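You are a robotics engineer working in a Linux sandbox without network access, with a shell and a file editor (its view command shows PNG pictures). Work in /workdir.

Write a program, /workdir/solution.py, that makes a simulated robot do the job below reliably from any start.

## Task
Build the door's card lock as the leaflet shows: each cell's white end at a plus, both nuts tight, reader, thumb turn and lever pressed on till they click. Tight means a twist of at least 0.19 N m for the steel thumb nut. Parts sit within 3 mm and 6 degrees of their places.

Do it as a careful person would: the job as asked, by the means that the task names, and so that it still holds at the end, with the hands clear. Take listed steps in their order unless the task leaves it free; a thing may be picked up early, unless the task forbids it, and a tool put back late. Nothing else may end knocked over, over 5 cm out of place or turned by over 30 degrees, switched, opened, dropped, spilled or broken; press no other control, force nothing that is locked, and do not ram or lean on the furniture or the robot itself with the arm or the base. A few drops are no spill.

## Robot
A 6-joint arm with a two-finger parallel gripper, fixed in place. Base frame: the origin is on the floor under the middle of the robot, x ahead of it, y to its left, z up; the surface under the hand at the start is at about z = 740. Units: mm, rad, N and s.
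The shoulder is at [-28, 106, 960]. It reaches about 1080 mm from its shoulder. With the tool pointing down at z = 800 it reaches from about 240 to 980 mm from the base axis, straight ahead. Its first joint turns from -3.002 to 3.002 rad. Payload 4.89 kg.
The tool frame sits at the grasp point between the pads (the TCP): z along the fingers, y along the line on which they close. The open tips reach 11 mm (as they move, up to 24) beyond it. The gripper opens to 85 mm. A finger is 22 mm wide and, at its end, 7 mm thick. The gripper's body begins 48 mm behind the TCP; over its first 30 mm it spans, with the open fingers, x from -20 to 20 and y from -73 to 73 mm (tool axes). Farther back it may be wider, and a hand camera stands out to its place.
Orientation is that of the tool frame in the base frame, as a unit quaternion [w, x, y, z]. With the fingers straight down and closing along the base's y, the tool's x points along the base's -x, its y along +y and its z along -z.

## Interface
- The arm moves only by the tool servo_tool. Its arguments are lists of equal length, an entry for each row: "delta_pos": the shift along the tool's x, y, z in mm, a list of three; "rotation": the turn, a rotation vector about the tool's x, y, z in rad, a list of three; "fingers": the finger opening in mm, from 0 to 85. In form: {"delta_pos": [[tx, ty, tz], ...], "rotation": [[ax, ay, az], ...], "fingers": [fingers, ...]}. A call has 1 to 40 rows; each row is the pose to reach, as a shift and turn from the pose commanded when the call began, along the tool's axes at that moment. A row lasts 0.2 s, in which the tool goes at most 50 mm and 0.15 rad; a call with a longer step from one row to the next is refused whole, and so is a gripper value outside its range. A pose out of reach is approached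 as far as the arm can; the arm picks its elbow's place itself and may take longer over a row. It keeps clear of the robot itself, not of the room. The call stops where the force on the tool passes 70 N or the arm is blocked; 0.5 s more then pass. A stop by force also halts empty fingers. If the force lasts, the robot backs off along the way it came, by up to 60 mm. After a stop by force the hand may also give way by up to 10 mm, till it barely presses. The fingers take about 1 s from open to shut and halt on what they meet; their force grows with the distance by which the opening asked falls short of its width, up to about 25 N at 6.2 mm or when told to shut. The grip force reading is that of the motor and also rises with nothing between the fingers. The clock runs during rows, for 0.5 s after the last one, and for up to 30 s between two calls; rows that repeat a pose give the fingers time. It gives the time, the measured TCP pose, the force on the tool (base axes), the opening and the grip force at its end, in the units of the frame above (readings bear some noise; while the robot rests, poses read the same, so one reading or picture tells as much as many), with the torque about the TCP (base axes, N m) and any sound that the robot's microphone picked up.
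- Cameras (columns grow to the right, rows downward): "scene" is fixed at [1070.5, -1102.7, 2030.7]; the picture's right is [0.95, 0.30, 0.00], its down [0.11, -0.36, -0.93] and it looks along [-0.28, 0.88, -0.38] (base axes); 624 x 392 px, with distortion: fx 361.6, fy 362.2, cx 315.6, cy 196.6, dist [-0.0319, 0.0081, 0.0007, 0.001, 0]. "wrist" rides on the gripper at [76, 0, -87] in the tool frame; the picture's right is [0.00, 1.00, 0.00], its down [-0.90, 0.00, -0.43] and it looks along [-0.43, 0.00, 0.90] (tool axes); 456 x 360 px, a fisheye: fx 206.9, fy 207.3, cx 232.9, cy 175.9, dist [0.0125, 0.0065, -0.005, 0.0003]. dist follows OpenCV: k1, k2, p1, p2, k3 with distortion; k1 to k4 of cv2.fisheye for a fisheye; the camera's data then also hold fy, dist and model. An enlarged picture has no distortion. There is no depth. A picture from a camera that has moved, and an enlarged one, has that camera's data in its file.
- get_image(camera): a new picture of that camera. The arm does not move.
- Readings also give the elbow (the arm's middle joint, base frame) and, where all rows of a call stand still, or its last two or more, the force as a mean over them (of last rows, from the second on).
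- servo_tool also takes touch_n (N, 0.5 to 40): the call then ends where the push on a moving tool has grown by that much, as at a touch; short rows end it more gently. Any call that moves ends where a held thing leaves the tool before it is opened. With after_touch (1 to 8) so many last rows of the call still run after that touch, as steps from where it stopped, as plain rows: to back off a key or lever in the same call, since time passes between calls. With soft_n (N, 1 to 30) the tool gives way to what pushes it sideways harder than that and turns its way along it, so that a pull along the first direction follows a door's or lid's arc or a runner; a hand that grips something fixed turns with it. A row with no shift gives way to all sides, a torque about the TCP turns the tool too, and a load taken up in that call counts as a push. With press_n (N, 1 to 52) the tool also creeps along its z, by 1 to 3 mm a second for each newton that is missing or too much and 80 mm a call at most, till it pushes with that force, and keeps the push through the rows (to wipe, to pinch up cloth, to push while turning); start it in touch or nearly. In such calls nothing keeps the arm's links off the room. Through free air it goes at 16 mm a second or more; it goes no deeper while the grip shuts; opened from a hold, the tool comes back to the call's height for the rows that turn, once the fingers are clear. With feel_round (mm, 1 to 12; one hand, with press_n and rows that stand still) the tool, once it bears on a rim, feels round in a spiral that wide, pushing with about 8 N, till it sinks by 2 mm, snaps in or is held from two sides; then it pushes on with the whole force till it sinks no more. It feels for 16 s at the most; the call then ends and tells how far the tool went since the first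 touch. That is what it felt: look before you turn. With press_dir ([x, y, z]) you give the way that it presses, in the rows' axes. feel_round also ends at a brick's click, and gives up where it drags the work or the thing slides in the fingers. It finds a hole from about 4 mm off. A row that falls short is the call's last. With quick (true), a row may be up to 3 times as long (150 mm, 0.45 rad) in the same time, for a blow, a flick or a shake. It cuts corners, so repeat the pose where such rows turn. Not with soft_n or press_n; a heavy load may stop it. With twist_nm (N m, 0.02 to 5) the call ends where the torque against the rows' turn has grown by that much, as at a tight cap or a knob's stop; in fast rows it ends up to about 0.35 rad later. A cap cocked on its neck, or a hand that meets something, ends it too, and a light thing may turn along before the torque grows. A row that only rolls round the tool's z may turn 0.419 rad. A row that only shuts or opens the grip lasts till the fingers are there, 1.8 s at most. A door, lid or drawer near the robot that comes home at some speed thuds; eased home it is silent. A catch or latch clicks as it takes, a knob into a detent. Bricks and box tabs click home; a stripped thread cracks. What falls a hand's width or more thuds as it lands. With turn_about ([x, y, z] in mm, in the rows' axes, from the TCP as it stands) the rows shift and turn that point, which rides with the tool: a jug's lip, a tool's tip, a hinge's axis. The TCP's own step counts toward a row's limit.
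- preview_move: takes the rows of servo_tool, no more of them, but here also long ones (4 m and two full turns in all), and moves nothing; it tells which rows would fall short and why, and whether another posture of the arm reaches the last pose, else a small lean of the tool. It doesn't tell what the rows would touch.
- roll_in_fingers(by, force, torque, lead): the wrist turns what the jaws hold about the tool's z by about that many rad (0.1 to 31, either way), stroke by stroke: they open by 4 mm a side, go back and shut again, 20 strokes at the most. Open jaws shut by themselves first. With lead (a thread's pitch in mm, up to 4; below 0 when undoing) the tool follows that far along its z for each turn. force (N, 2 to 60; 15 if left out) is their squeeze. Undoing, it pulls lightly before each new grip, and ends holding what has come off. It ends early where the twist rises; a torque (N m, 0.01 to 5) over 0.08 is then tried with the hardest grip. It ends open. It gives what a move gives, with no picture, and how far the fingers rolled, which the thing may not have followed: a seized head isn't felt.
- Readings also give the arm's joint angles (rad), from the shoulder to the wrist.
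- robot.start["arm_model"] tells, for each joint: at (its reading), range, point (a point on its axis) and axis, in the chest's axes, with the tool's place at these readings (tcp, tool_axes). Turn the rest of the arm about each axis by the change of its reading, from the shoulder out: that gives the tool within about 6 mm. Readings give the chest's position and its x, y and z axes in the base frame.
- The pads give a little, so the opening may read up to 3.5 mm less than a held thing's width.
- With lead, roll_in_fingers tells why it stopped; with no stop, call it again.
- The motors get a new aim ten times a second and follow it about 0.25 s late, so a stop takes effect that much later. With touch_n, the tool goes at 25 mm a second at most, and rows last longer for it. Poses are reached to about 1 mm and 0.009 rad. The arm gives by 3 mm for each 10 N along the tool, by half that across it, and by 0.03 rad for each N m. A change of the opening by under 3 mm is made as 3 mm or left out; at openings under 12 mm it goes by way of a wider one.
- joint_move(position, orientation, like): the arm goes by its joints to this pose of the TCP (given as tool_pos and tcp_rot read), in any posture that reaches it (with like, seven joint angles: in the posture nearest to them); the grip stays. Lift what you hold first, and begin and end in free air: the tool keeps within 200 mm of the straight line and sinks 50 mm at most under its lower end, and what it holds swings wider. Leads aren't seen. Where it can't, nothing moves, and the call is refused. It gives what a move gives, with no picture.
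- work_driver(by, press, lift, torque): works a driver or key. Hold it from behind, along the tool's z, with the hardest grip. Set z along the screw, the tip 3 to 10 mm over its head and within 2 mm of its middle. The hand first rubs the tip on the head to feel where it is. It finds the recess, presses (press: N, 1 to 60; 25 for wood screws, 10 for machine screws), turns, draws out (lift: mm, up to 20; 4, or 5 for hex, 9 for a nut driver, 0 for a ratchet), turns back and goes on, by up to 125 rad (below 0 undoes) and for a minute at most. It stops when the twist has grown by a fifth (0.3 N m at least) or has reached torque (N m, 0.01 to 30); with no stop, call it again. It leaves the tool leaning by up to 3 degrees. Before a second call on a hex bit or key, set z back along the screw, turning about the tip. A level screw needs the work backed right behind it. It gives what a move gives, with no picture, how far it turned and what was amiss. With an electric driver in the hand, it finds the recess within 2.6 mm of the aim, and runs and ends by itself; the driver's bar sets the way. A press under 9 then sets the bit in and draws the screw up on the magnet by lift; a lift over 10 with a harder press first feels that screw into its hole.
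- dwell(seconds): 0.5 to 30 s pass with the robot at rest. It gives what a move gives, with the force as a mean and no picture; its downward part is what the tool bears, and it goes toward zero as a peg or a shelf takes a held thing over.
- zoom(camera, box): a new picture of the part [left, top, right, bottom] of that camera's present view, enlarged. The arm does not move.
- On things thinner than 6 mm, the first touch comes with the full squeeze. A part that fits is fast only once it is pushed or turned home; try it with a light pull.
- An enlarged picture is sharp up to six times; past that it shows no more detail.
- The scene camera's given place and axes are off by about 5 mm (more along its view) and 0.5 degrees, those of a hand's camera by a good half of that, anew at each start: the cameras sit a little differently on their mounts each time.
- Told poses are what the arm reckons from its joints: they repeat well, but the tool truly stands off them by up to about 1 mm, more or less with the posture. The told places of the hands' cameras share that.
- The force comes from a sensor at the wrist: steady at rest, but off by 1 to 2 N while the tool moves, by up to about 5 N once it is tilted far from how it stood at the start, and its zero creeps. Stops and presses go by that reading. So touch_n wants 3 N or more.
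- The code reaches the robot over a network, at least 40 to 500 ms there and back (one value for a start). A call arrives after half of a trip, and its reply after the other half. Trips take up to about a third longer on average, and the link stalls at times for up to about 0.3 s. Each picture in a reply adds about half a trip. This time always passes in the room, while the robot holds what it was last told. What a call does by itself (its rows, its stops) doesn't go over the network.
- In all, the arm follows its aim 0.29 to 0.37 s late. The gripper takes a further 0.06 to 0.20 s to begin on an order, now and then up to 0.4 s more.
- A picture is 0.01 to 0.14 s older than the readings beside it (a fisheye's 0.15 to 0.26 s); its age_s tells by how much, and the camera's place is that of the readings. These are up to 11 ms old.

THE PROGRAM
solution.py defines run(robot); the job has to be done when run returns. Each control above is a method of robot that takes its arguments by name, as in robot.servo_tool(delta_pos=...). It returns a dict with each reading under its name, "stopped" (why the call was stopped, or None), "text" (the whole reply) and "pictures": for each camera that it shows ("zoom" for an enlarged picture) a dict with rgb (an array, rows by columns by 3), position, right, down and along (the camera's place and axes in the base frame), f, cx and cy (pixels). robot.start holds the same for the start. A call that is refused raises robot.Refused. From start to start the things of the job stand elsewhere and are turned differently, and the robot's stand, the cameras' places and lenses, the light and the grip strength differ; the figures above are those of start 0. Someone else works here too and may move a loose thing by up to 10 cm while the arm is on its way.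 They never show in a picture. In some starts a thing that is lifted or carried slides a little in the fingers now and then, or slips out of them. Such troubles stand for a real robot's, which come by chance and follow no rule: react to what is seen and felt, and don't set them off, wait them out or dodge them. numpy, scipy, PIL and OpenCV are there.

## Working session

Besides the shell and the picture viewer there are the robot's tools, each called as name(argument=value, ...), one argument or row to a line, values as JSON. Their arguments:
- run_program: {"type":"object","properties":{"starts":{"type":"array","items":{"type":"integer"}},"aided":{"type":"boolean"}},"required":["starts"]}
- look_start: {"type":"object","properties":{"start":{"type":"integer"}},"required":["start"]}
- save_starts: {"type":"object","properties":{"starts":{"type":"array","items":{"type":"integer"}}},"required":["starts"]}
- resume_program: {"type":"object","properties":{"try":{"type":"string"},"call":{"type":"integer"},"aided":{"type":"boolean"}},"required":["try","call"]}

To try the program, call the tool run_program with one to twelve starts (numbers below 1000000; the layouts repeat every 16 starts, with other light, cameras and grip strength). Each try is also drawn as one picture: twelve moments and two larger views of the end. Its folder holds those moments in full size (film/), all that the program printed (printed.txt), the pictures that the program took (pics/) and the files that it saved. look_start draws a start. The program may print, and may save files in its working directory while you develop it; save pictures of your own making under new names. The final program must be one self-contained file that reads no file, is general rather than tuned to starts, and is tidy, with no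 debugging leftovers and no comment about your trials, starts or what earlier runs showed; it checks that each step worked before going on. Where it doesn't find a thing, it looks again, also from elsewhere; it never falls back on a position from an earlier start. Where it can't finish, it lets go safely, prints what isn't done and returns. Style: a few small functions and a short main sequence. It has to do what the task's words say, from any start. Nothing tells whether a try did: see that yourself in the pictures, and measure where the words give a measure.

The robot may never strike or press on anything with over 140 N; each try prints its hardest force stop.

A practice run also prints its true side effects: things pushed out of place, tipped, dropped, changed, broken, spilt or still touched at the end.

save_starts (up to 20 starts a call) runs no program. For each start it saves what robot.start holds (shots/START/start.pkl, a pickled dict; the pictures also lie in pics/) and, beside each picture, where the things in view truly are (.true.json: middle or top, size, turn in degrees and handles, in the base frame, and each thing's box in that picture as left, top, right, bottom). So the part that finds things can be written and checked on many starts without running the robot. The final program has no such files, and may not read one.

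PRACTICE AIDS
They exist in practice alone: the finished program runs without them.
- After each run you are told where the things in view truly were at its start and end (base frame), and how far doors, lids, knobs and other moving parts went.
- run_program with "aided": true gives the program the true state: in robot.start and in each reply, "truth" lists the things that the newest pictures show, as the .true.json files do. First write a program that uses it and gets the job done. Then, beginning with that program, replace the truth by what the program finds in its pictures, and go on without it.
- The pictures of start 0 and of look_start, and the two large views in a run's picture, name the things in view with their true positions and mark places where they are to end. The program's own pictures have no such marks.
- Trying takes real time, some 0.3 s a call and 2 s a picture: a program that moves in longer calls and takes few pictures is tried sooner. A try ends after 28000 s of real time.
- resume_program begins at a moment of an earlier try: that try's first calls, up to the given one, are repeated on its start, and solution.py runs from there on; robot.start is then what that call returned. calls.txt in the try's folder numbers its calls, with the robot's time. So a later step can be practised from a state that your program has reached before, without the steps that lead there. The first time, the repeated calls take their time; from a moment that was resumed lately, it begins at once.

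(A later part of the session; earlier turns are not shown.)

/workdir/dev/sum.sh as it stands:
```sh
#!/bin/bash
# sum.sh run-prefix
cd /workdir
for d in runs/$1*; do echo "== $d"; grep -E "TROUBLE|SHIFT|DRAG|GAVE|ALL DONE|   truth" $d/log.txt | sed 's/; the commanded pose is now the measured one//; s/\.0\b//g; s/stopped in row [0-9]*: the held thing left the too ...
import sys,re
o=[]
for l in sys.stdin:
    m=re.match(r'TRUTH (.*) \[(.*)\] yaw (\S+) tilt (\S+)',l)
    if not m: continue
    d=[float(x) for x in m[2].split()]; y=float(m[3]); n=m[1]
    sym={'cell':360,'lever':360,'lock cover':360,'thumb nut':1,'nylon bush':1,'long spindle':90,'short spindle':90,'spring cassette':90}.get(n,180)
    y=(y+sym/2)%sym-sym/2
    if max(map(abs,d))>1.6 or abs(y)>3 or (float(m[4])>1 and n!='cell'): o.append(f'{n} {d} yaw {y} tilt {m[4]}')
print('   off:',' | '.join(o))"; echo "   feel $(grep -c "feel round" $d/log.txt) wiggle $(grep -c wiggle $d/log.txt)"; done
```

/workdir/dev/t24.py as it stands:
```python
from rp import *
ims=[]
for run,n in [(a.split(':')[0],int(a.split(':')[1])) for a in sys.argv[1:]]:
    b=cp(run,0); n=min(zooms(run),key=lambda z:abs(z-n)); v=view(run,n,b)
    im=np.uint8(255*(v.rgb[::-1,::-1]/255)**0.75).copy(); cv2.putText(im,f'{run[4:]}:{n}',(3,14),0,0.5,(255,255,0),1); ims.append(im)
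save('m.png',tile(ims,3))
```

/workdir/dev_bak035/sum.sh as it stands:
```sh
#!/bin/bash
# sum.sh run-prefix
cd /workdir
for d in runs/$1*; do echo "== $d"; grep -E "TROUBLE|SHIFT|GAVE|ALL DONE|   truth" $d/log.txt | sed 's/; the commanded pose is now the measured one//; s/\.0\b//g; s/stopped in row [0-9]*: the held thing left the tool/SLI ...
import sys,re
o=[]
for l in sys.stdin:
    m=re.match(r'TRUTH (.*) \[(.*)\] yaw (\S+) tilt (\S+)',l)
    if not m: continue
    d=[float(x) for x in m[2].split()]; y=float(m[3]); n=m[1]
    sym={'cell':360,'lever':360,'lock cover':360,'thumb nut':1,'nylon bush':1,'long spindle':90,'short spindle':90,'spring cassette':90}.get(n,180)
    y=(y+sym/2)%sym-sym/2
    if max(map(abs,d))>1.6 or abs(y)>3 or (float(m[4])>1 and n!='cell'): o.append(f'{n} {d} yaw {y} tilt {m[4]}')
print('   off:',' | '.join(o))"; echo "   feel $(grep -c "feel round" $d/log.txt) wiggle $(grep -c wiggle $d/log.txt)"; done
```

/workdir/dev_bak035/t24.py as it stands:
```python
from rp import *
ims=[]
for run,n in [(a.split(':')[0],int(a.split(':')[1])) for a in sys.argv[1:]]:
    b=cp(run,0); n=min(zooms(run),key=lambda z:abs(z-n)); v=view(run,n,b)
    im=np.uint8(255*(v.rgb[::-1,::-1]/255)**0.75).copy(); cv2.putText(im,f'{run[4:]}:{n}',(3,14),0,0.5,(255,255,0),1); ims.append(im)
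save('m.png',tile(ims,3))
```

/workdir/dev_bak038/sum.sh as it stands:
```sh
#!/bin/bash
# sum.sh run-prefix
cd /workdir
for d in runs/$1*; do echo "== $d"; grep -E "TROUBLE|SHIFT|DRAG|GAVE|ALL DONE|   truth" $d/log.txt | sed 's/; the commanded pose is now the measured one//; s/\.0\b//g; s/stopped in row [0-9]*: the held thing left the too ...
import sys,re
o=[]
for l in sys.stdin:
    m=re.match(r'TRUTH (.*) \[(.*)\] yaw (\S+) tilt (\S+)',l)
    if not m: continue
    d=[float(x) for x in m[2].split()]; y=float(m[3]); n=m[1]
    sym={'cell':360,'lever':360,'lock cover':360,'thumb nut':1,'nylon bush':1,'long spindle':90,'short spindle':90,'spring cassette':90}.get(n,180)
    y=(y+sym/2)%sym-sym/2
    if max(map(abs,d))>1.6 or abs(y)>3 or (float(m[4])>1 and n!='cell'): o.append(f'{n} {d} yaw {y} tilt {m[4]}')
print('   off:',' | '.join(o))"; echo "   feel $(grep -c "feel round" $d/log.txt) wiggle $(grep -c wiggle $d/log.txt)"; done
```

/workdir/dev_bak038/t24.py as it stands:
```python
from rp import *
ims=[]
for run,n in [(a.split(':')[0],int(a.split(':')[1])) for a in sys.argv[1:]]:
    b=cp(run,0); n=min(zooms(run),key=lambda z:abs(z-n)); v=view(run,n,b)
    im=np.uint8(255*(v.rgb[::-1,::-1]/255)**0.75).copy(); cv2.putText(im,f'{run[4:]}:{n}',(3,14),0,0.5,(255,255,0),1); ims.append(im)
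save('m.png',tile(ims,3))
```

```bash
cd /workdir; rm -rf dev_bak040; cp -r dev dev_bak040; dev/sum.sh 040 8; grep -v resid runs/040_start78/log.txt | sed -n '/CHECKPOINT 6/,/CHECKPOINT 10/p' | grep -vE "drift|miss|height" | cut -c1-180
```

```text
== runs/040_start73

SHIFT clutch motor [ 299.18 -211.62  -49.91]
TROUBLE SLIP call 143 truth [([-92, 0, 3], 0, 5)]
ALL DONE 1401.50 435

   off: lock cover [0.2, -0.5, 1.7] yaw 0.0 tilt 0
   feel 0 wiggle 1
== runs/040_start76

ALL DONE 1320.10 400

   off: 
   feel 0 wiggle 2
== runs/040_start77

TROUBLE SLIP call 188 truth [([-283, -134, -42], 147, 0), ([-107, -92, -42], -84, 5), ([-119, -0, 4], 90, 8), ([-276, 117, -42], 244
SHIFT cell [-249.64  -63.85  -50.01]
TROUBLE SLIP call 205 truth [([-283, -134, -42], 147, 0), ([-108, -91, -42], -84, 7), ([-119, -0, 4], 90, 8), ([-276, 117, -42], 244
SHIFT cell [-249.64  -63.85  -50.01]
SHIFT nylon bush [ 196.99 -129.68  -50.06]
ALL DONE 1586.70 475

   off: cell [0.3, 1.8, 0.9] yaw 0.0 tilt 117 | lock cover [0.3, 0.7, 1.7] yaw 0.0 tilt 0
   feel 0 wiggle 1
== runs/040_start78

SHIFT cell [-267.45 -143.48  -50.05]
SHIFT cell [-262.39  -83.58  -50.05]
TROUBLE SLIP call 370 truth [([384, -159, -41], 173, 1)]
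ALL DONE 1622.30 463

   off: 
   feel 0 wiggle 1
== runs/040_start79

SHIFT cell holder [ 181.48 -157.29  -50.09]
TROUBLE the circuit board is not where it was call 177 truth [([-317, -186, -43], -42, 0)]
ALL DONE 1650.70 454

   off: 
   feel 0 wiggle 3
== runs/040_start80

SHIFT cell [-260.59 -167.67  -49.94]
TROUBLE SLIP call 212 truth [([-101, 0, 3], -90, 3), ([-119, 0, 3], 90, 6), ([-239, 78, -43], 116, 29), ([-204, 9, -40], 156, 7)]
SHIFT cell [-260.59 -167.67  -49.94]
SHIFT cell [-260.59 -167.67  -49.94]
TROUBLE SLIP call 361 truth [([-146, 0, 26], 49, 0), ([112, -99, -43], 88, 0)]
TROUBLE SLIP call 450 truth [([88, -112, -36], 28, 0)]
ALL DONE 1789.80 506

   off: 
   feel 0 wiggle 1
== runs/040_start82

SHIFT clutch motor [ 248.33 -195.05  -50.05]
TROUBLE SLIP call 124 truth [([139, -148, -44], 28, 0)]
TROUBLE SLIP call 150 truth [([108, -125, -29], -67, 90)]
SHIFT spring cassette [ 126.12 -170.24  -50.02]
SHIFT cell [-214.9   -93.11  -49.95]
ALL DONE 1639.70 500

   off: 
   feel 0 wiggle 0
== runs/040_start85

SHIFT spring cassette [ 142.99 -118.7   -50.04]
SHIFT cell holder [ 140.13 -120.79  -50.04]
TROUBLE the cell holder is not where it was call 143 truth [([-297, 222, -45], 125, 0)]
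TROUBLE there is no way to take the cell holder call 163 truth [([-297, 222, -45], 125, 0)]
TROUBLE there is no way to take the cell holder call 171 truth [([-297, 222, -45], 125, 0)]
TROUBLE there is no way to take the cell holder call 179 truth [([-297, 222, -45], 125, 0)]
TROUBLE there is no way to take the cell holder call 187 truth [([-297, 222, -45], 125, 0)]

   off: 
   feel 0 wiggle 2
== runs/040_start86

SHIFT cell [-315.33  104.21  -49.99]
ALL DONE 1515.50 439

   off: 
   feel 0 wiggle 2
== runs/040_start88

SHIFT cell [-257.31 -117.35  -49.96]
ALL DONE 1354.90 426

   off: 
   feel 0 wiggle 1
== runs/040_start90

SHIFT clutch motor [-119.25 -154.93  -50.06]
SHIFT cell [-259.01  -95.79  -50.06]
SHIFT cell [-258.17  -75.75  -50.05]
ALL DONE 1460.80 466

   off: 
   feel 0 wiggle 1
== runs/040_start94

TROUBLE the cell is not where it was call 156 truth [([-291, 170, -43], 56, 0), ([-297, 11, -39], 90, 7), ([-133, -66, -43], 4, 142), ([-223, 115, -43], 70,
SHIFT cell [-267.44 -143.5   -49.96]
SHIFT cell [-262.35  -83.56  -49.95]
ALL DONE 1619.80 456

   off: 
   feel 0 wiggle 2
CHECKPOINT 6 call 152
inspect cell 0.67 0.73 [-0.21  0.36 -0.  ]
   again 0.68 0.73 [-0.21  0.36 -0.  ]
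grasp [ 0.   -0.   25.94] width 50.20 lean 0.00 then 0.00 rest 0.00 cost 0.00 open 59
pregrasp cell 0.89 [-0.1  -0.04  0.01] z 0.07 tilt 0.05
   grip 50.50 50.20 [0.5, 0.3, 1.3] [ 0.03 -0.01 -0.2 ]
   hold 0.81 0.77 [-0.   -0.26  0.01] [ 0.13 -0.    0.5 ] 50.50
   hold 0.93 0.88 [-0.09  0.04  0.03] [ 0.05 -0.02 -0.49] 50.50
   hold 0.91 0.84 [-0.03 -0.02  0.02] [-0.06 -0.01  0.05] 50.50
   verify cell 0.84 [-0.15 -0.35  1.06] [0.   0.53 0.39] 1.30 1.15
TRUTH cell [-0.6 -0.4  0.1] yaw 0 tilt 9
cpu 107.92 1480.17
CHECKPOINT 7 call 169
inspect cell 0.81 0.82 [0.78 0.71 1.37]
grasp [ 3.   -0.   25.94] width 50.20 lean 0.02 then 0.00 rest 0.00 cost 0.30 open 55
pregrasp cell 0.90 [0.05 0.01 1.24] z 3.89 tilt 0.16
   grip 50.50 50.20 [0.2, 0.4, 1.0] [ 0.11  0.09 -0.17]
   hold 0.97 0.95 [-0.28 -0.28  0.01] [-0.08 -0.08 -0.37] 50.50
   hold 0.95 0.91 [-0.03 -0.05 -0.02] [-0.16 -0.01 -0.  ] 50.50
   hold 0.89 0.88 [ 0.02 -0.07 -0.01] [-0.3   0.   -0.12] 50.50
   verify cell 0.83 [-0.15 -0.54  0.85] [ 0.   -0.07  0.07] 0.88 1.31
TRUTH cell [-0.9  0.4  0.1] yaw 0 tilt 9
cpu 116.64 1547.86
CHECKPOINT 8 call 188
inspect cell 0.73 0.74 [ 0.5  -0.03 -0.  ]
SHIFT cell [-267.45 -143.48  -50.05]
grasp [-2.63 -0.   33.67] width 14 lean 0.65 then 0.65 rest 0.00 cost 6.69 open 23
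pregrasp cell 0.87 [-0.02 -0.01  0.03] z 0.08 tilt 0.08
   grip 13.90 14 [1.4, -0.3, 1.5] [ 0.11 -0.14  0.61]
examine cell 0.76 [419.16 600.81 752.59] door [-268.69 -144.2   -37.05] tilt 3.57
grasp [ 3.    0.   25.94] width 50.20 lean 0.06 then 0.00 rest 0.00 cost 0.30 open 59
pregrasp cell 0.89 [-0.03 -0.03 -0.05] z 5.95 tilt 3.22
   grip 50.50 50.20 [0.5, -0.1, 1.5] [ 0.46 -0.29 -0.54]
   hold 0.92 0.89 [-0.25  0.48  0.16] [-0.25 -0.09 -0.15] 50.50
   hold 0.93 0.90 [-0.06  0.01  0.08] [ 0.09 -0.03 -0.06] 50.50
   hold 0.88 0.83 [-0.31  0.01  0.05] [ 0.06 -0.09  0.28] 50.50
   verify cell 0.86 [-0.12 -0.21 -0.59] [ 0.    0.79 -0.05] -0.25 0.75
TRUTH cell [-0.5 -1.   0.1] yaw 0 tilt 9
cpu 136.64 1698.23
CHECKPOINT 9 call 230
inspect cell 0.64 0.69 [ 0.32 -0.09  0.  ]
   again 0.64 0.69 [ 0.32 -0.09  0.  ]
SHIFT cell [-262.39  -83.58  -50.05]
grasp [19.61 -0.   29.11] width 14 lean 0.13 then 0.13 rest 0.00 cost 4.07 open 23
pregrasp cell 0.89 [-0.06 -0.03  0.21] z 0.26 tilt 0.01
   grip 13.90 14 [0.4, 0.3, 1.1] [-0.25  0.11 -0.06]
examine cell 0.76 [464.61 639.97 747.37] door [-264.32  -84.38  -42.27] tilt 1.17
grasp [ 3.   -0.   25.94] width 50.20 lean 0.00 then 0.00 rest 0.00 cost 0.30 open 59
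pregrasp cell 0.79 [0.06 0.08 0.16] z 0.32 tilt 0.18
   grip 50.50 50.20 [-0.3, 0.3, 1.3] [-0.06 -0.49  0.35]
   hold 0.92 0.90 [-0.18 -0.18  0.06] [-0.09 -0.05 -0.19] 50.50
   hold 0.92 0.88 [ 0.06 -0.05 -0.02] [-0.15  0.01  0.02] 50.50
   hold 0.94 0.89 [-0.01 -0.07 -0.04] [-0.21 -0.01  0.02] 50.50
   verify cell 0.93 [ 0.66 -0.26  1.17] [0.   0.82 0.22] 1.53 1.42
TRUTH cell [-0.2 -1.   0.1] yaw 0 tilt 10
cpu 160.19 1871.44
CHECKPOINT 10 call 269
```

```bash
cd /workdir && grep "survey cell" runs/040_start78/log.txt; sed -n 188,215p runs/040_start78/texts.txt | cut -c1-150; cd dev; python t24.py 040_start78:190 040_start78:194 040_start78:200 040_start78:203 040_start78:207 040_start78:212 >/dev/null
```

```text
survey cell holder 0.87 [-272.5  -203.37  -50.01]
survey cell rest 0.90 [-280.88    9.94  -50.  ]
survey cell 0.95 [-290.62  169.1   -50.  ]
survey cell 0.87 [-222.78  114.15  -49.99]
survey cell 0.85 [-178.53 -103.96  -49.97]
survey cell 0.89 [-296.45    9.24  -48.72]
188 zoom [('camera', 'wrist')] None None None None 
189 servo_tool [] [634.6, 741.9, 901.5] [0.4, -0.4, 0.7] [0.04, 0.07, 0.03] 57.4 
190 zoom [('camera', 'wrist')] None None None None 
191 servo_tool [] [627.0, 764.7, 876.0] [1.2, 0.3, 1.4] [-0.07, 0.22, 0.04] 23.2 
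192 servo_tool [] [618.5, 801.2, 835.0] [1.1, -0.6, 1.1] [0.06, 0.21, 0.08] 23.2 
193 servo_tool [] [609.6, 830.1, 812.0] [1.3, -0.5, 1.4] [0.07, 0.27, 0.09] 23.2 
194 servo_tool [] [608.3, 834.2, 794.3] [1.1, -0.5, 1.6] [0.05, 0.26, 0.1] 23.2 
195 zoom [('camera', 'wrist')] None None None None 
196 servo_tool [] [608.5, 834.2, 785.9] [2.0, -0.1, 1.6] [0.02, 0.36, 0.09] 23.2 
197 servo_tool [('touch_n', 5)] [608.4, 834.2, 767.5] [1.2, -0.4, 1.4] [0.03, 0.25, 0.07] 23.2 
198 servo_tool [] [608.4, 834.3, 767.6] [1.4, -0.3, 1.5] [0.01, 0.27, 0.07] 13.9 
199 servo_tool [] [608.5, 834.2, 788.4] [1.6, -0.2, 0.7] [0.03, 0.27, 0.06] 13.9 
200 servo_tool [] [570.9, 786.9, 798.9] [1.0, -0.4, 0.7] [0.08, 0.2, 0.05] 13.9 
201 servo_tool [] [513.2, 712.6, 807.2] [0.5, -0.2, 0.7] [0.05, 0.1, 0.02] 13.9 
202 servo_tool [] [434.5, 613.1, 779.3] [0.7, 0.0, 2.6] [0.11, 0.0, 0.0] 13.9 
203 servo_tool [('touch_n', 4)] [434.5, 613.2, 779.0] [0.3, 0.0, 2.2] [0.13, 0.0, 0.0] 13.9 stopped in row 3: the force on the tool changed by as much
204 servo_tool [] [434.5, 613.2, 779.1] [0.3, -0.3, 1.5] [0.15, -0.04, 0.0] 20.1 
205 servo_tool [] [434.2, 612.9, 824.0] [-0.2, 0.3, 1.4] [0.08, -0.09, 0.04] 20.1 
206 servo_tool [] [447.3, 712.1, 929.8] [0.0, 0.0, 1.0] [0.02, -0.01, 0.0] 20.1 
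207 zoom [('camera', 'wrist')] None None None None 
208 servo_tool [] [436.8, 599.7, 930.1] [0.5, 0.1, 0.9] [-0.01, 0.09, 0.02] 20.1 
209 zoom [('camera', 'wrist')] None None None None 
210 servo_tool [] [538.7, 647.5, 930.0] [-0.2, -0.3, 1.0] [0.04, -0.03, 0.02] 20.1 
211 zoom [('camera', 'wrist')] None None None None 
212 servo_tool [] [428.1, 605.0, 816.9] [0.5, 0.5, 1.4] [-0.06, 0.1, 0.02] 58.9 
213 servo_tool [] [415.6, 600.9, 798.2] [0.3, 0.3, 1.6] [-0.03, 0.06, 0.02] 58.9 
214 zoom [('camera', 'wrist')] None None None None 
215 servo_tool [] [415.7, 600.8, 789.8] [0.4, 0.3, 1.2] [-0.03, 0.07, 0.04] 58.9 
```

View /workdir/pics/m.png

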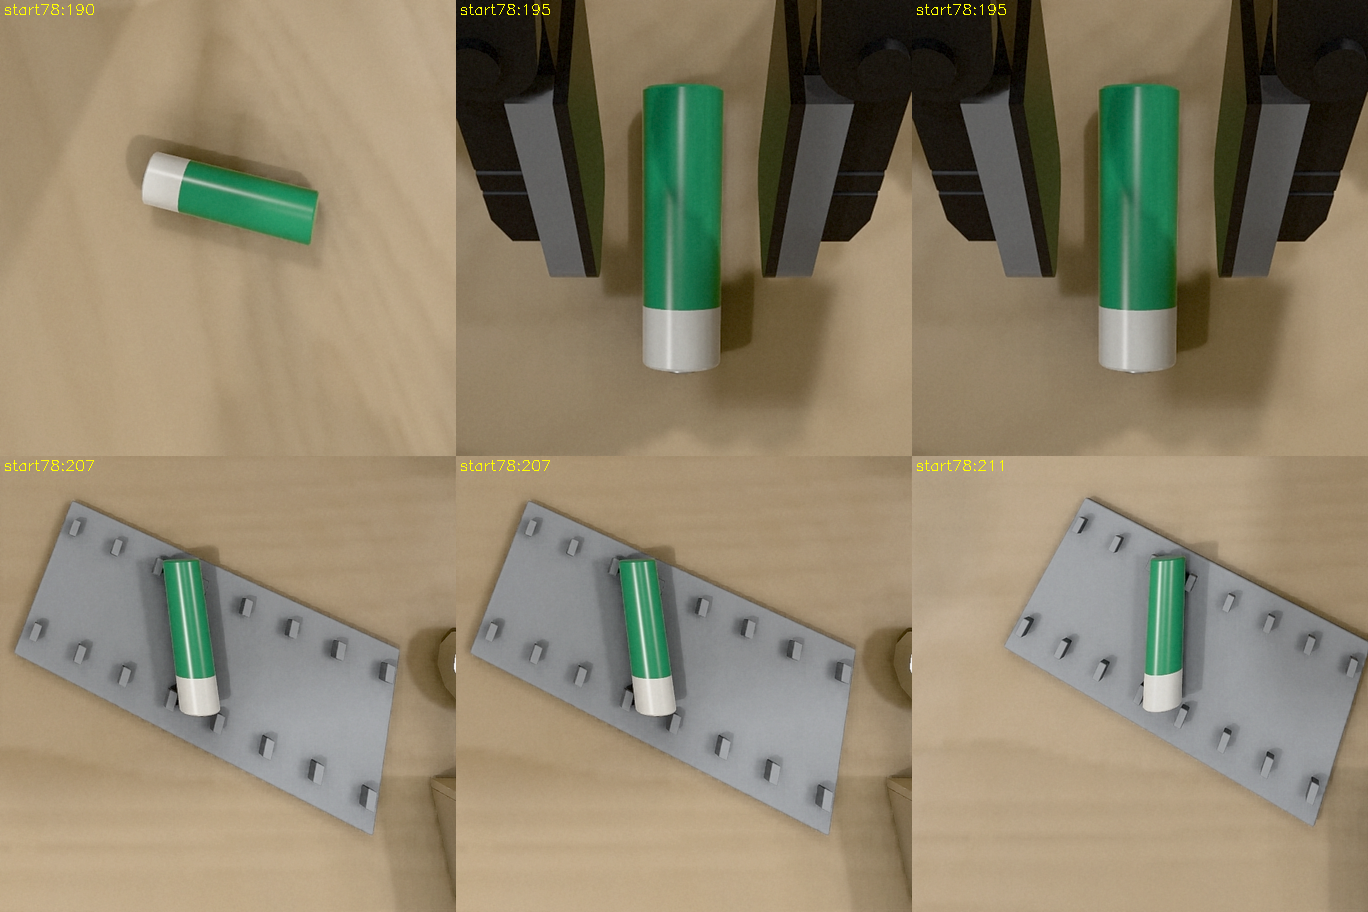

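```bash
cd /workdir && ls dev runs | head -120 && wc -l dev/p*.py
```

```text
dev:
ba7.pkl
base.py
e1.py
e10.py
e11.py
e12.py
e2.py
e3.py
e4.py
e5.py
e6.py
e7.py
e8.py
e9.py
ed.py
final.py
io2.py
lock.py
mk.sh
mont.py
p1.py
p2.py
p3.py
p4.py
p5.py
p6.py
p9.py
res.sh
rp.py
strip.py
sum.sh
t1.py
t10.py
t11.py
t12.py
t13.py
t14.py
t15.py
t16.py
t17.py
t18.py
t19.py
t2.py
t20.py
t21.py
t22.py
t23.py
t24.py
t25.py
t26.py
t27.py
t28.py
t29.py
t3.py
t30.py
t31.py
t32.py
t4.py
t5.py
t6.py
t7.py
t8.py
t9.py
vis0.py
x1.py

runs:
002_start1
003_start7
004_start7
005_start7
006_start7
007_start7
008_start7
009_start7
010_start7
011_start0
011_start1
012_start1
012_start2
012_start3
012_start4
012_start5
012_start6
012_start7
012_start8
013_start7
014_start7
015_start7
016_start7
017_start7
018_start7
019_start7
020_start7
021_start7
022_start7
023_start0
023_start1
023_start2
023_start3
023_start4
023_start5
024_start3
024_start6
024_start7
025_start5
026_start5
027_start5
028_start0
028_start1
028_start4
028_start5
029_start0
029_start1
029_start4
029_start5
030_start10
030_start11
030_start12
  446 dev/p1.py
   83 dev/p2.py
  162 dev/p3.py
  359 dev/p4.py
  299 dev/p5.py
  256 dev/p6.py
   99 dev/p9.py
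 1704 total
```

```bash
cd /workdir && cat dev/p5*.py
```

```text
# ---------------------------------------------------------------- picking

STEEPEST = 1.1  # the most that the hand leans


@dataclass
class Grasp:
    cost: float
    tool: np.ndarray  # the tool's pose in the thing's frame
    width: float
    rest: np.ndarray  # the thing's pose, as it is let go, in the frame of its seat
    gape: float = 0   # how much wider the thing is between the pads before it swings into line


def closings(kind, direction):
    """The hand pointing down and closing along a direction of a thing, in all the ways round that are alike."""
    ways = np.lcm(kind.symmetry, 2)
    return [spin(2 * PI * way / ways) @ pose(turn=direction) @ DOWN for way in range(ways)]


@lru_cache
def fitting_grasps(kind):
    """The ways to hold a kind of thing from above."""
    grasps = []
    for rank, (direction, width, tips, side) in enumerate(kind.grips):
        for hand, lean, higher in product(closings(kind, direction), (0, 0.12, -0.12, 0.24, -0.24), (0, 1.5)):
            corner = side - 7 * lean / 0.24
            tool = (pose(z=tips + higher + (11 - abs(corner)) * abs(np.sin(lean))) @ hand
                    @ pose(turn=(0, lean, 0)) @ pose(-corner, 0, -tip_reach(width)))
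            cost = 0.3 * rank + 10 * abs(lean) + 4 * (higher + max(0, tips - kind.grips[0][2]))
            grasps.append(Grasp(cost, tool, width, np.eye(4)))
    return grasps


def resting(kind, tool, width):
    """The most upright pose in which a hand can put a thing on the table; from there it tips into its seat."""
    axis = unit(np.cross(UP, tool[:3, 2]) + 1e-6 * tool[:3, 1])
    for tilt in np.arange(max(0, lean_of(tool) - STEEPEST + 0.01), PI, 0.1):
        T = pose(turn=tilt * axis)
        pivot = kind.points[apply(T, kind.points)[:, 2].argmin()]
        T = pose(*pivot * [1, 1, 0] - apply(T, pivot)) @ T
        if apply(T @ tool, hand_points(width + 5, 12))[:, 2].min() > 0:
            break
    return T


def pinching_grasps(thing, to_table, skew=0):
    """The ways to take a thing from any side that it shows; those that let it be put down upright are cheapest.

    With a skew the hand stands turned by that much, and the thing swings into line as the fingers shut.
    """
    kind, grasps = thing.kind, []
    for direction, width, point in kind.pinches:
        gape = round(width / np.cos(skew) - width + 30 * abs(np.tan(skew)))
        for hand, lean in product(closings(kind, direction), np.arange(-PI, PI, PI / 24)) if width + gape < 80 else ():
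            hand = pose(*point, skew * thing.pose[2, :3]) @ hand @ pose(turn=(0, lean, 0))
            for bite, corner in product((0, 1.5, 3, 7), (0, 8.5, -8.5)) if handy(thing.pose @ hand) else ():
                tool = hand @ pose(corner, 0, bite - tip_reach(width))
                rest = resting(kind, tool, width) if to_table else np.eye(4)
                cost = 12 * norm(turn_of(rest)) + 3 * lean_of(thing.pose @ tool) + 2 * lean_of(rest @ tool)
                cost += abs(corner) / 6 + 8 / (1 + bite) + abs(skew) * width / 4 + (0 if to_table else norm(point[:2]) / 4)
                grasps.append(Grasp(cost, tool, width, rest, gape))
    return grasps


def handy(tool):
    return lean_of(tool) < STEEPEST and abs(tool[2, 1]) < 0.6


def way_out(tool):
    """The steepest way along the pads."""
    return unit(UP - tool[2, 1] * tool[:3, 1])


def room(bench, thing, T, grasp):
    """How far the hand, shut or slightly open, stays from all else when the thing is at T; -1 where it cannot be."""
    arm, tool, hand = bench.arm, T @ grasp.tool, hand_points(grasp.width + grasp.gape + 5, 3)
    if not (handy(tool) and arm.reaches(tool) and arm.reaches(raised(tool, 100))):
        return -1
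    points, joints = apply(tool, np.vstack([hand, hand_points(grasp.width, 3)])), arm.posture(tool)[2]
    if points[:, 2].min() < bench.table + 0.4 or (bench.ground(joints, 60) > joints[:, 2]).any():
        return -1
    if thing.kind.shape.escape(apply(grasp.tool, hand), way_out(tool) @ T[:3, :3]).any():
        return -1
    return bench.clearance(points, thing)


def unseen(bench, thing, tool):
    """The share of a thing that others hide from the camera as the hand comes down on it."""
    eye = (raised(tool, 25) @ bench.arm.mount)[:3, 3]
    return bench.solids(thing.middle, 80, thing).hides(apply(thing.pose, thing.kind.points), eye).mean()


def choose_grasp(bench, thing, grasps, seats):
    """The best grasp that has room both where the thing lies and at one of the seats, and that seat."""
    least, best = np.inf, None
    for grasp in sorted(grasps, key=lambda g: g.cost):
        if grasp.cost + 1 > least:
            break
        tool, here = thing.pose @ grasp.tool, room(bench, thing, thing.pose, grasp)
        if here < 0.5:
            continue
        snags = sum(norm((tool - other) * [15, 15, 15, 1]) < 5 for other in bench.snags)
        picking = grasp.cost + max(0, 6 - here) + 4 * unseen(bench, thing, tool) + 10 * snags
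        for seat in seats if picking < least else ():
            rolls = [abs(bench.arm.posture(T)[1]) for T in (tool, seat @ grasp.rest @ grasp.tool)]
            cost = picking + 0.1 * sum(rolls) + max(0, max(rolls) - 2.5)
            if cost < least:
                there = room(bench, thing, raised(seat @ grasp.rest, 4.5), grasp)
                if there > 1.2 and cost + 3 * max(0, 2.4 - there) < least:
                    least, best = cost + 3 * max(0, 2.4 - there), (grasp, seat)
    return best


def grip(bench, thing, grasp, views):
    """Comes down on a thing, looks at it once more on the way, and grips it."""
    arm, kind, goal = bench.arm, thing.kind, thing.pose @ grasp.tool
    arm.opening = min(85, round(grasp.width + grasp.gape + np.clip(2 + 2 * room(bench, thing, thing.pose, grasp), 5, 9)))
    depth = apply(thing.pose, kind.points)[:, 2].max() - apply(goal, hand_points(arm.opening, 12))[:, 2].min()
    way = way_out(goal) / way_out(goal)[2]
    log("grasp", inv(grasp.tool)[:3, 3], "width", grasp.width, "lean", lean_of(goal), "then", lean_of(grasp.rest @ grasp.tool), "rest", norm(turn_of(grasp.rest)), "cost", grasp.cost, "open", arm.opening)
    bench.snags.append(goal)
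    bench.travel(pose(*(depth + 15) * way) @ goal)
    view = arm.look(thing.middle, 2 * kind.radius + 25)
    T = bench.refit(thing, thing.pose, views + [view]).pose
    seen = fit(kind.shape + bench.solids(thing.middle, 80, thing).moved(inv(T)), T, [view], (0.3,) * 3 + (0.003,) * 3, 0)
    log("pregrasp", kind.name, seen.support, (inv(thing.pose) @ T)[:3, 3], "z", T[2, 3] - bench.table, "tilt", np.degrees(np.arccos(T[2, 2].clip(-1, 1))))
    if seen.support < 0.4 * (1 - unseen(bench, thing, goal)):
        raise Trouble(f"the {kind.name} is not where it was")
    thing.pose, goal = T, T @ grasp.tool
    goal = raised(goal, max(0, bench.table + 0.4 - apply(goal, hand_points(grasp.width, 12))[:, 2].min()))
    arm.move(pose(*(depth + 7) * way) @ goal)
    if arm.feel(goal[:3, 3] - arm.aim[:3, 3], 5) and arm.tool[2, 3] > goal[2, 3] + 1.5:
        raise Trouble(f"the fingers met something beside the {kind.name}")
    width = arm.grip(0)
    log("   grip", width, grasp.width, arm.state["force"], (inv(goal) @ arm.tool)[:3, 3])
    if not grasp.width - 4 < width < grasp.width + grasp.gape + 2:
        raise Trouble(f"the {kind.name} is not in the fingers")
    bench.snags.pop()
    bench.held, bench.in_hand = thing, inv(arm.tool) @ T
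    bench.in_hand[1, 3] = inv(grasp.tool)[1, 3]


def check_hold(bench):
    """Measures how the held thing sits in the fingers, in which it may have slid or turned; gives the picture."""
    arm, kind = bench.arm, bench.held.kind
    middle = apply(arm.tool @ bench.in_hand, kind.middle)
    view = arm.look(middle, 2 * kind.radius + 30)
    around = bench.solids(middle, 80, bench.held).moved(inv(view.tool))

    def fitted(in_hand, slack, reach, doubt=0):
        found = fit(kind.shape.moved(in_hand) + around, view.tool, [view], slack, reach)
        return Fit(found.sure - doubt, found.support, inv(view.tool) @ found.pose @ in_hand, found.mount)

    best = fitted(bench.in_hand, (0.3, 0.5, 0.2, 0.01, 0.005, 0.03), 2)
    log("   hold", best.support, best.sure, (best.pose @ inv(bench.in_hand))[:3, 3], np.degrees(turn_of(best.pose @ inv(bench.in_hand))), arm.state["grip_width"])
    if best.sure < 0.62 or norm((best.pose @ inv(bench.in_hand))[:3, 3]) > 1:
        down = -view.tool[2, :3] * [1, 0, 1]
        slides = [pose(*far * down) @ bench.in_hand for far in np.arange(0, kind.height / 3 + 4, 2)]
        slid = max(fitted(T, (0.4, 0.5, 1, 0.01, 0.01, 0.03), 2, 0.12) for T in slides)
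        turned = max(fitted(tipped((0, 0, 17), (0, turn, 0)) @ T, (3, 0.5, 3, 0.03, 0.1, 0.05), 5, 0.22)
                     for T in slides[::3] for turn in ((0,) if kind is CELL else (0, 0.3, -0.3, 0.6, -0.6)))
        log("   slid?", *[(round(f.sure, 2).item(), (f.pose - bench.in_hand)[:3, 3], np.degrees(turn_of(f.pose @ inv(bench.in_hand)))) for f in (slid, turned)], "TAKEN" * bool(max(slid, turned) > best))
        best = max(best, slid, turned)
    if best.support < 0.3:
        raise Trouble(f"the {kind.name} is not seen in the fingers")
    bench.in_hand = best.pose
    return view


# ---------------------------------------------------------------- placing

@dataclass(eq=False)
class Step:
    kind: Kind
    at: np.ndarray        # the seat in the host's frame
    entry: float          # how far over its seat the part first meets its place
    rest: float           # how far over its seat it may be let go
    finish: callable = None
    host: Kind = DOOR
    nudges: tuple = ()    # for parts that tip or wedge when the hand feels round: shifts to try in turn instead


def drift(bench, view, hidden_by, host=DOOR):
    """The small shift that takes the host, or the door with all that is on it, to where a picture shows it."""
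    door = bench.door.pose
    lock = joined([(t.kind.shape if host in (DOOR, t.kind) else t.kind.shape.bulk()).moved(t.pose)
                   for t in bench.things if t.fitted] + [hidden_by.bulk()]).moved(inv(door))
    best = fit(lock, door, [view], (1, 1, 0.4, 0.001, 0.001, 0.003), 2)
    log("   drift", best.support, (inv(door) @ best.pose)[:3, 3], np.degrees(turn_of(inv(door) @ best.pose)[2]))
    return best.pose @ inv(door) if best.support > 0.4 else np.eye(4)


def height_over(kind, T, seat):
    """How far the highest side of a thing stands over its seat."""
    return (apply(T, kind.points) - apply(seat, kind.points))[:, 2].max()


def sits(thing, seat, height):
    """Whether a thing is at its seat and no more than a height over it."""
    miss = inv(seat) @ thing.pose
    turned = thing.kind.symmetry < 12 and abs(heading(miss)) > 0.09
    return norm(miss[:2, 3]) < 2.5 and not turned and height_over(thing.kind, thing.pose, seat) < height


def lift(bench):
    """Draws the held thing straight up, clear of where it stood."""
    bench.arm.move(max(raised(bench.arm.aim, 20), bench.route()[0], key=lambda T: T[2, 3]), speed=15)


def lower(bench, step, goal, firmly):
    """Feels down towards the goal; a part that is stopped short is wiggled, or firmly pressed round, to find its hole."""
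    arm, stopped_at = bench.arm, np.inf

    def miss():
        log.miss(inv(goal) @ arm.tool @ bench.in_hand, arm)
        return (arm.tool @ bench.in_hand - goal)[:3, 3]

    arm.feel(-(miss()[2] + 1) * UP, 4, 1.5)
    for _ in range(2):
        if not step.rest < miss()[2] < stopped_at - 1.5 or norm(miss()[:2]) > 3.5:
            break
        stopped_at = miss()[2]
        if firmly:
            log("   feel round")
            arm.servo([arm.aim] * 3, press_n=9, feel_round=2.5, press_dir=(-arm.tool[2, :3]).tolist())
        else:
            log("   wiggle")
            arm.wiggle()
        arm.feel(-(miss()[2] + 1) * UP, 4, 1.5)
    log.miss(inv(goal) @ arm.tool @ bench.in_hand, arm)


def insert(bench, step, seat):
    """Carries the held thing over its seat and lowers it in, aiming by the camera."""
    arm, kind = bench.arm, step.kind
    hover, as_gripped = step.entry + 3 + kind.height / 25, bench.in_hand

    def check():
        view = check_hold(bench)
        grasp = Grasp(0, inv(bench.in_hand), round(arm.state["grip_width"]), np.eye(4))
        if norm(turn_of(as_gripped @ grasp.tool)) > 0.15 and room(bench, bench.held, raised(seat, 4.5), grasp) < 1:
            raise Trouble(f"the {kind.name} has turned in the fingers")
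        return view

    def aim():
        view = check()
        return drift(bench, view, kind.shape.moved(view.tool @ bench.in_hand), step.host) @ seat

    lift(bench)
    check()
    bench.travel(raised(seat, step.entry + 10 + kind.height / 3) @ inv(bench.in_hand))
    goal = aim()
    for attempt, nudge in enumerate(step.nudges or [(0, 0)] * 5):
        arm.settle(raised(goal @ pose(*nudge), hover) @ inv(bench.in_hand), bench.in_hand[:3, 3])
        lower(bench, step, goal, firmly=attempt and not step.nudges)
        goal = aim()
        log("   height", height_over(kind, arm.tool @ bench.in_hand, goal))
        if height_over(kind, arm.tool @ bench.in_hand, goal) < step.rest + 0.8:
            return
        arm.move(raised(arm.aim, max(3, hover - (arm.tool @ bench.in_hand - goal)[2, 3])), speed=10)
    raise Trouble(f"the {kind.name} does not go into its place")


def release(bench):
    arm, thing = bench.arm, bench.held
    thing.pose, bench.held = arm.tool @ bench.in_hand, None
    arm.grip(arm.state["grip_width"] + 6)
    arm.move(raised(arm.aim, 45), speed=25)


def seated(bench, thing, seat, view=None, leeway=1.5):
    """Looks whether a thing sits in its seat; in doubt, also from the sides."""
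    arm, kind = bench.arm, thing.kind
    middle, size = apply(seat, kind.middle), 2 * kind.radius + 60
    shape, views = kind.shape + bench.solids(middle, 100, thing).moved(inv(seat)), []
    for way in (None, 0.5, 2.6, 4.7):
        if way:
            view = bench.look_down(middle, max(190, size), size, aside=apply(spin(heading(seat) + way), [90, 0, 0]))
        view = view or arm.look(middle, size)
        view.camera = inv(drift(bench, view, kind.shape.moved(seat))) @ view.camera
        views.append(view)
        slack = (1, 1, 2, 0.002 if kind is CELL else 0.05, 0.05, 0.05)
        best = max(fit(shape, seat @ spin(yaw), views, slack, 3) for yaw in ((0, 0.17, -0.17) if kind is NUT else (0,)))
        if way:
            level = fit(shape, seat, views, (0.7, 0.7, 0.3, 0.003, 0.003, 0.03))
            best = level if level.sure > best.sure - 0.03 else best
        miss = inv(seat) @ best.pose
        unclear = best.support < 0.35 + 0.4 / len(views) or kind is CELL and whiter_ahead(seat, views) < 0.2
        thing.pose, thing.astray = best.pose, unclear
        log("   verify", kind.name, best.support, miss[:3, 3], np.degrees(turn_of(miss)), height_over(kind, thing.pose, seat), whiter_ahead(seat, views) if kind is CELL else "")
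        if not unclear and sits(thing, seat, leeway + 0.1 * len(views) + kind.radius / 200):
            thing.pose = seat @ pose(*miss[:2, 3]) @ spin(heading(miss))
            return True
    print(f"{kind.name}: it does not sit in its place")
    log("TROUBLE not seated", kind.name, "call", bench.arm.robot.calls)
    return False
```

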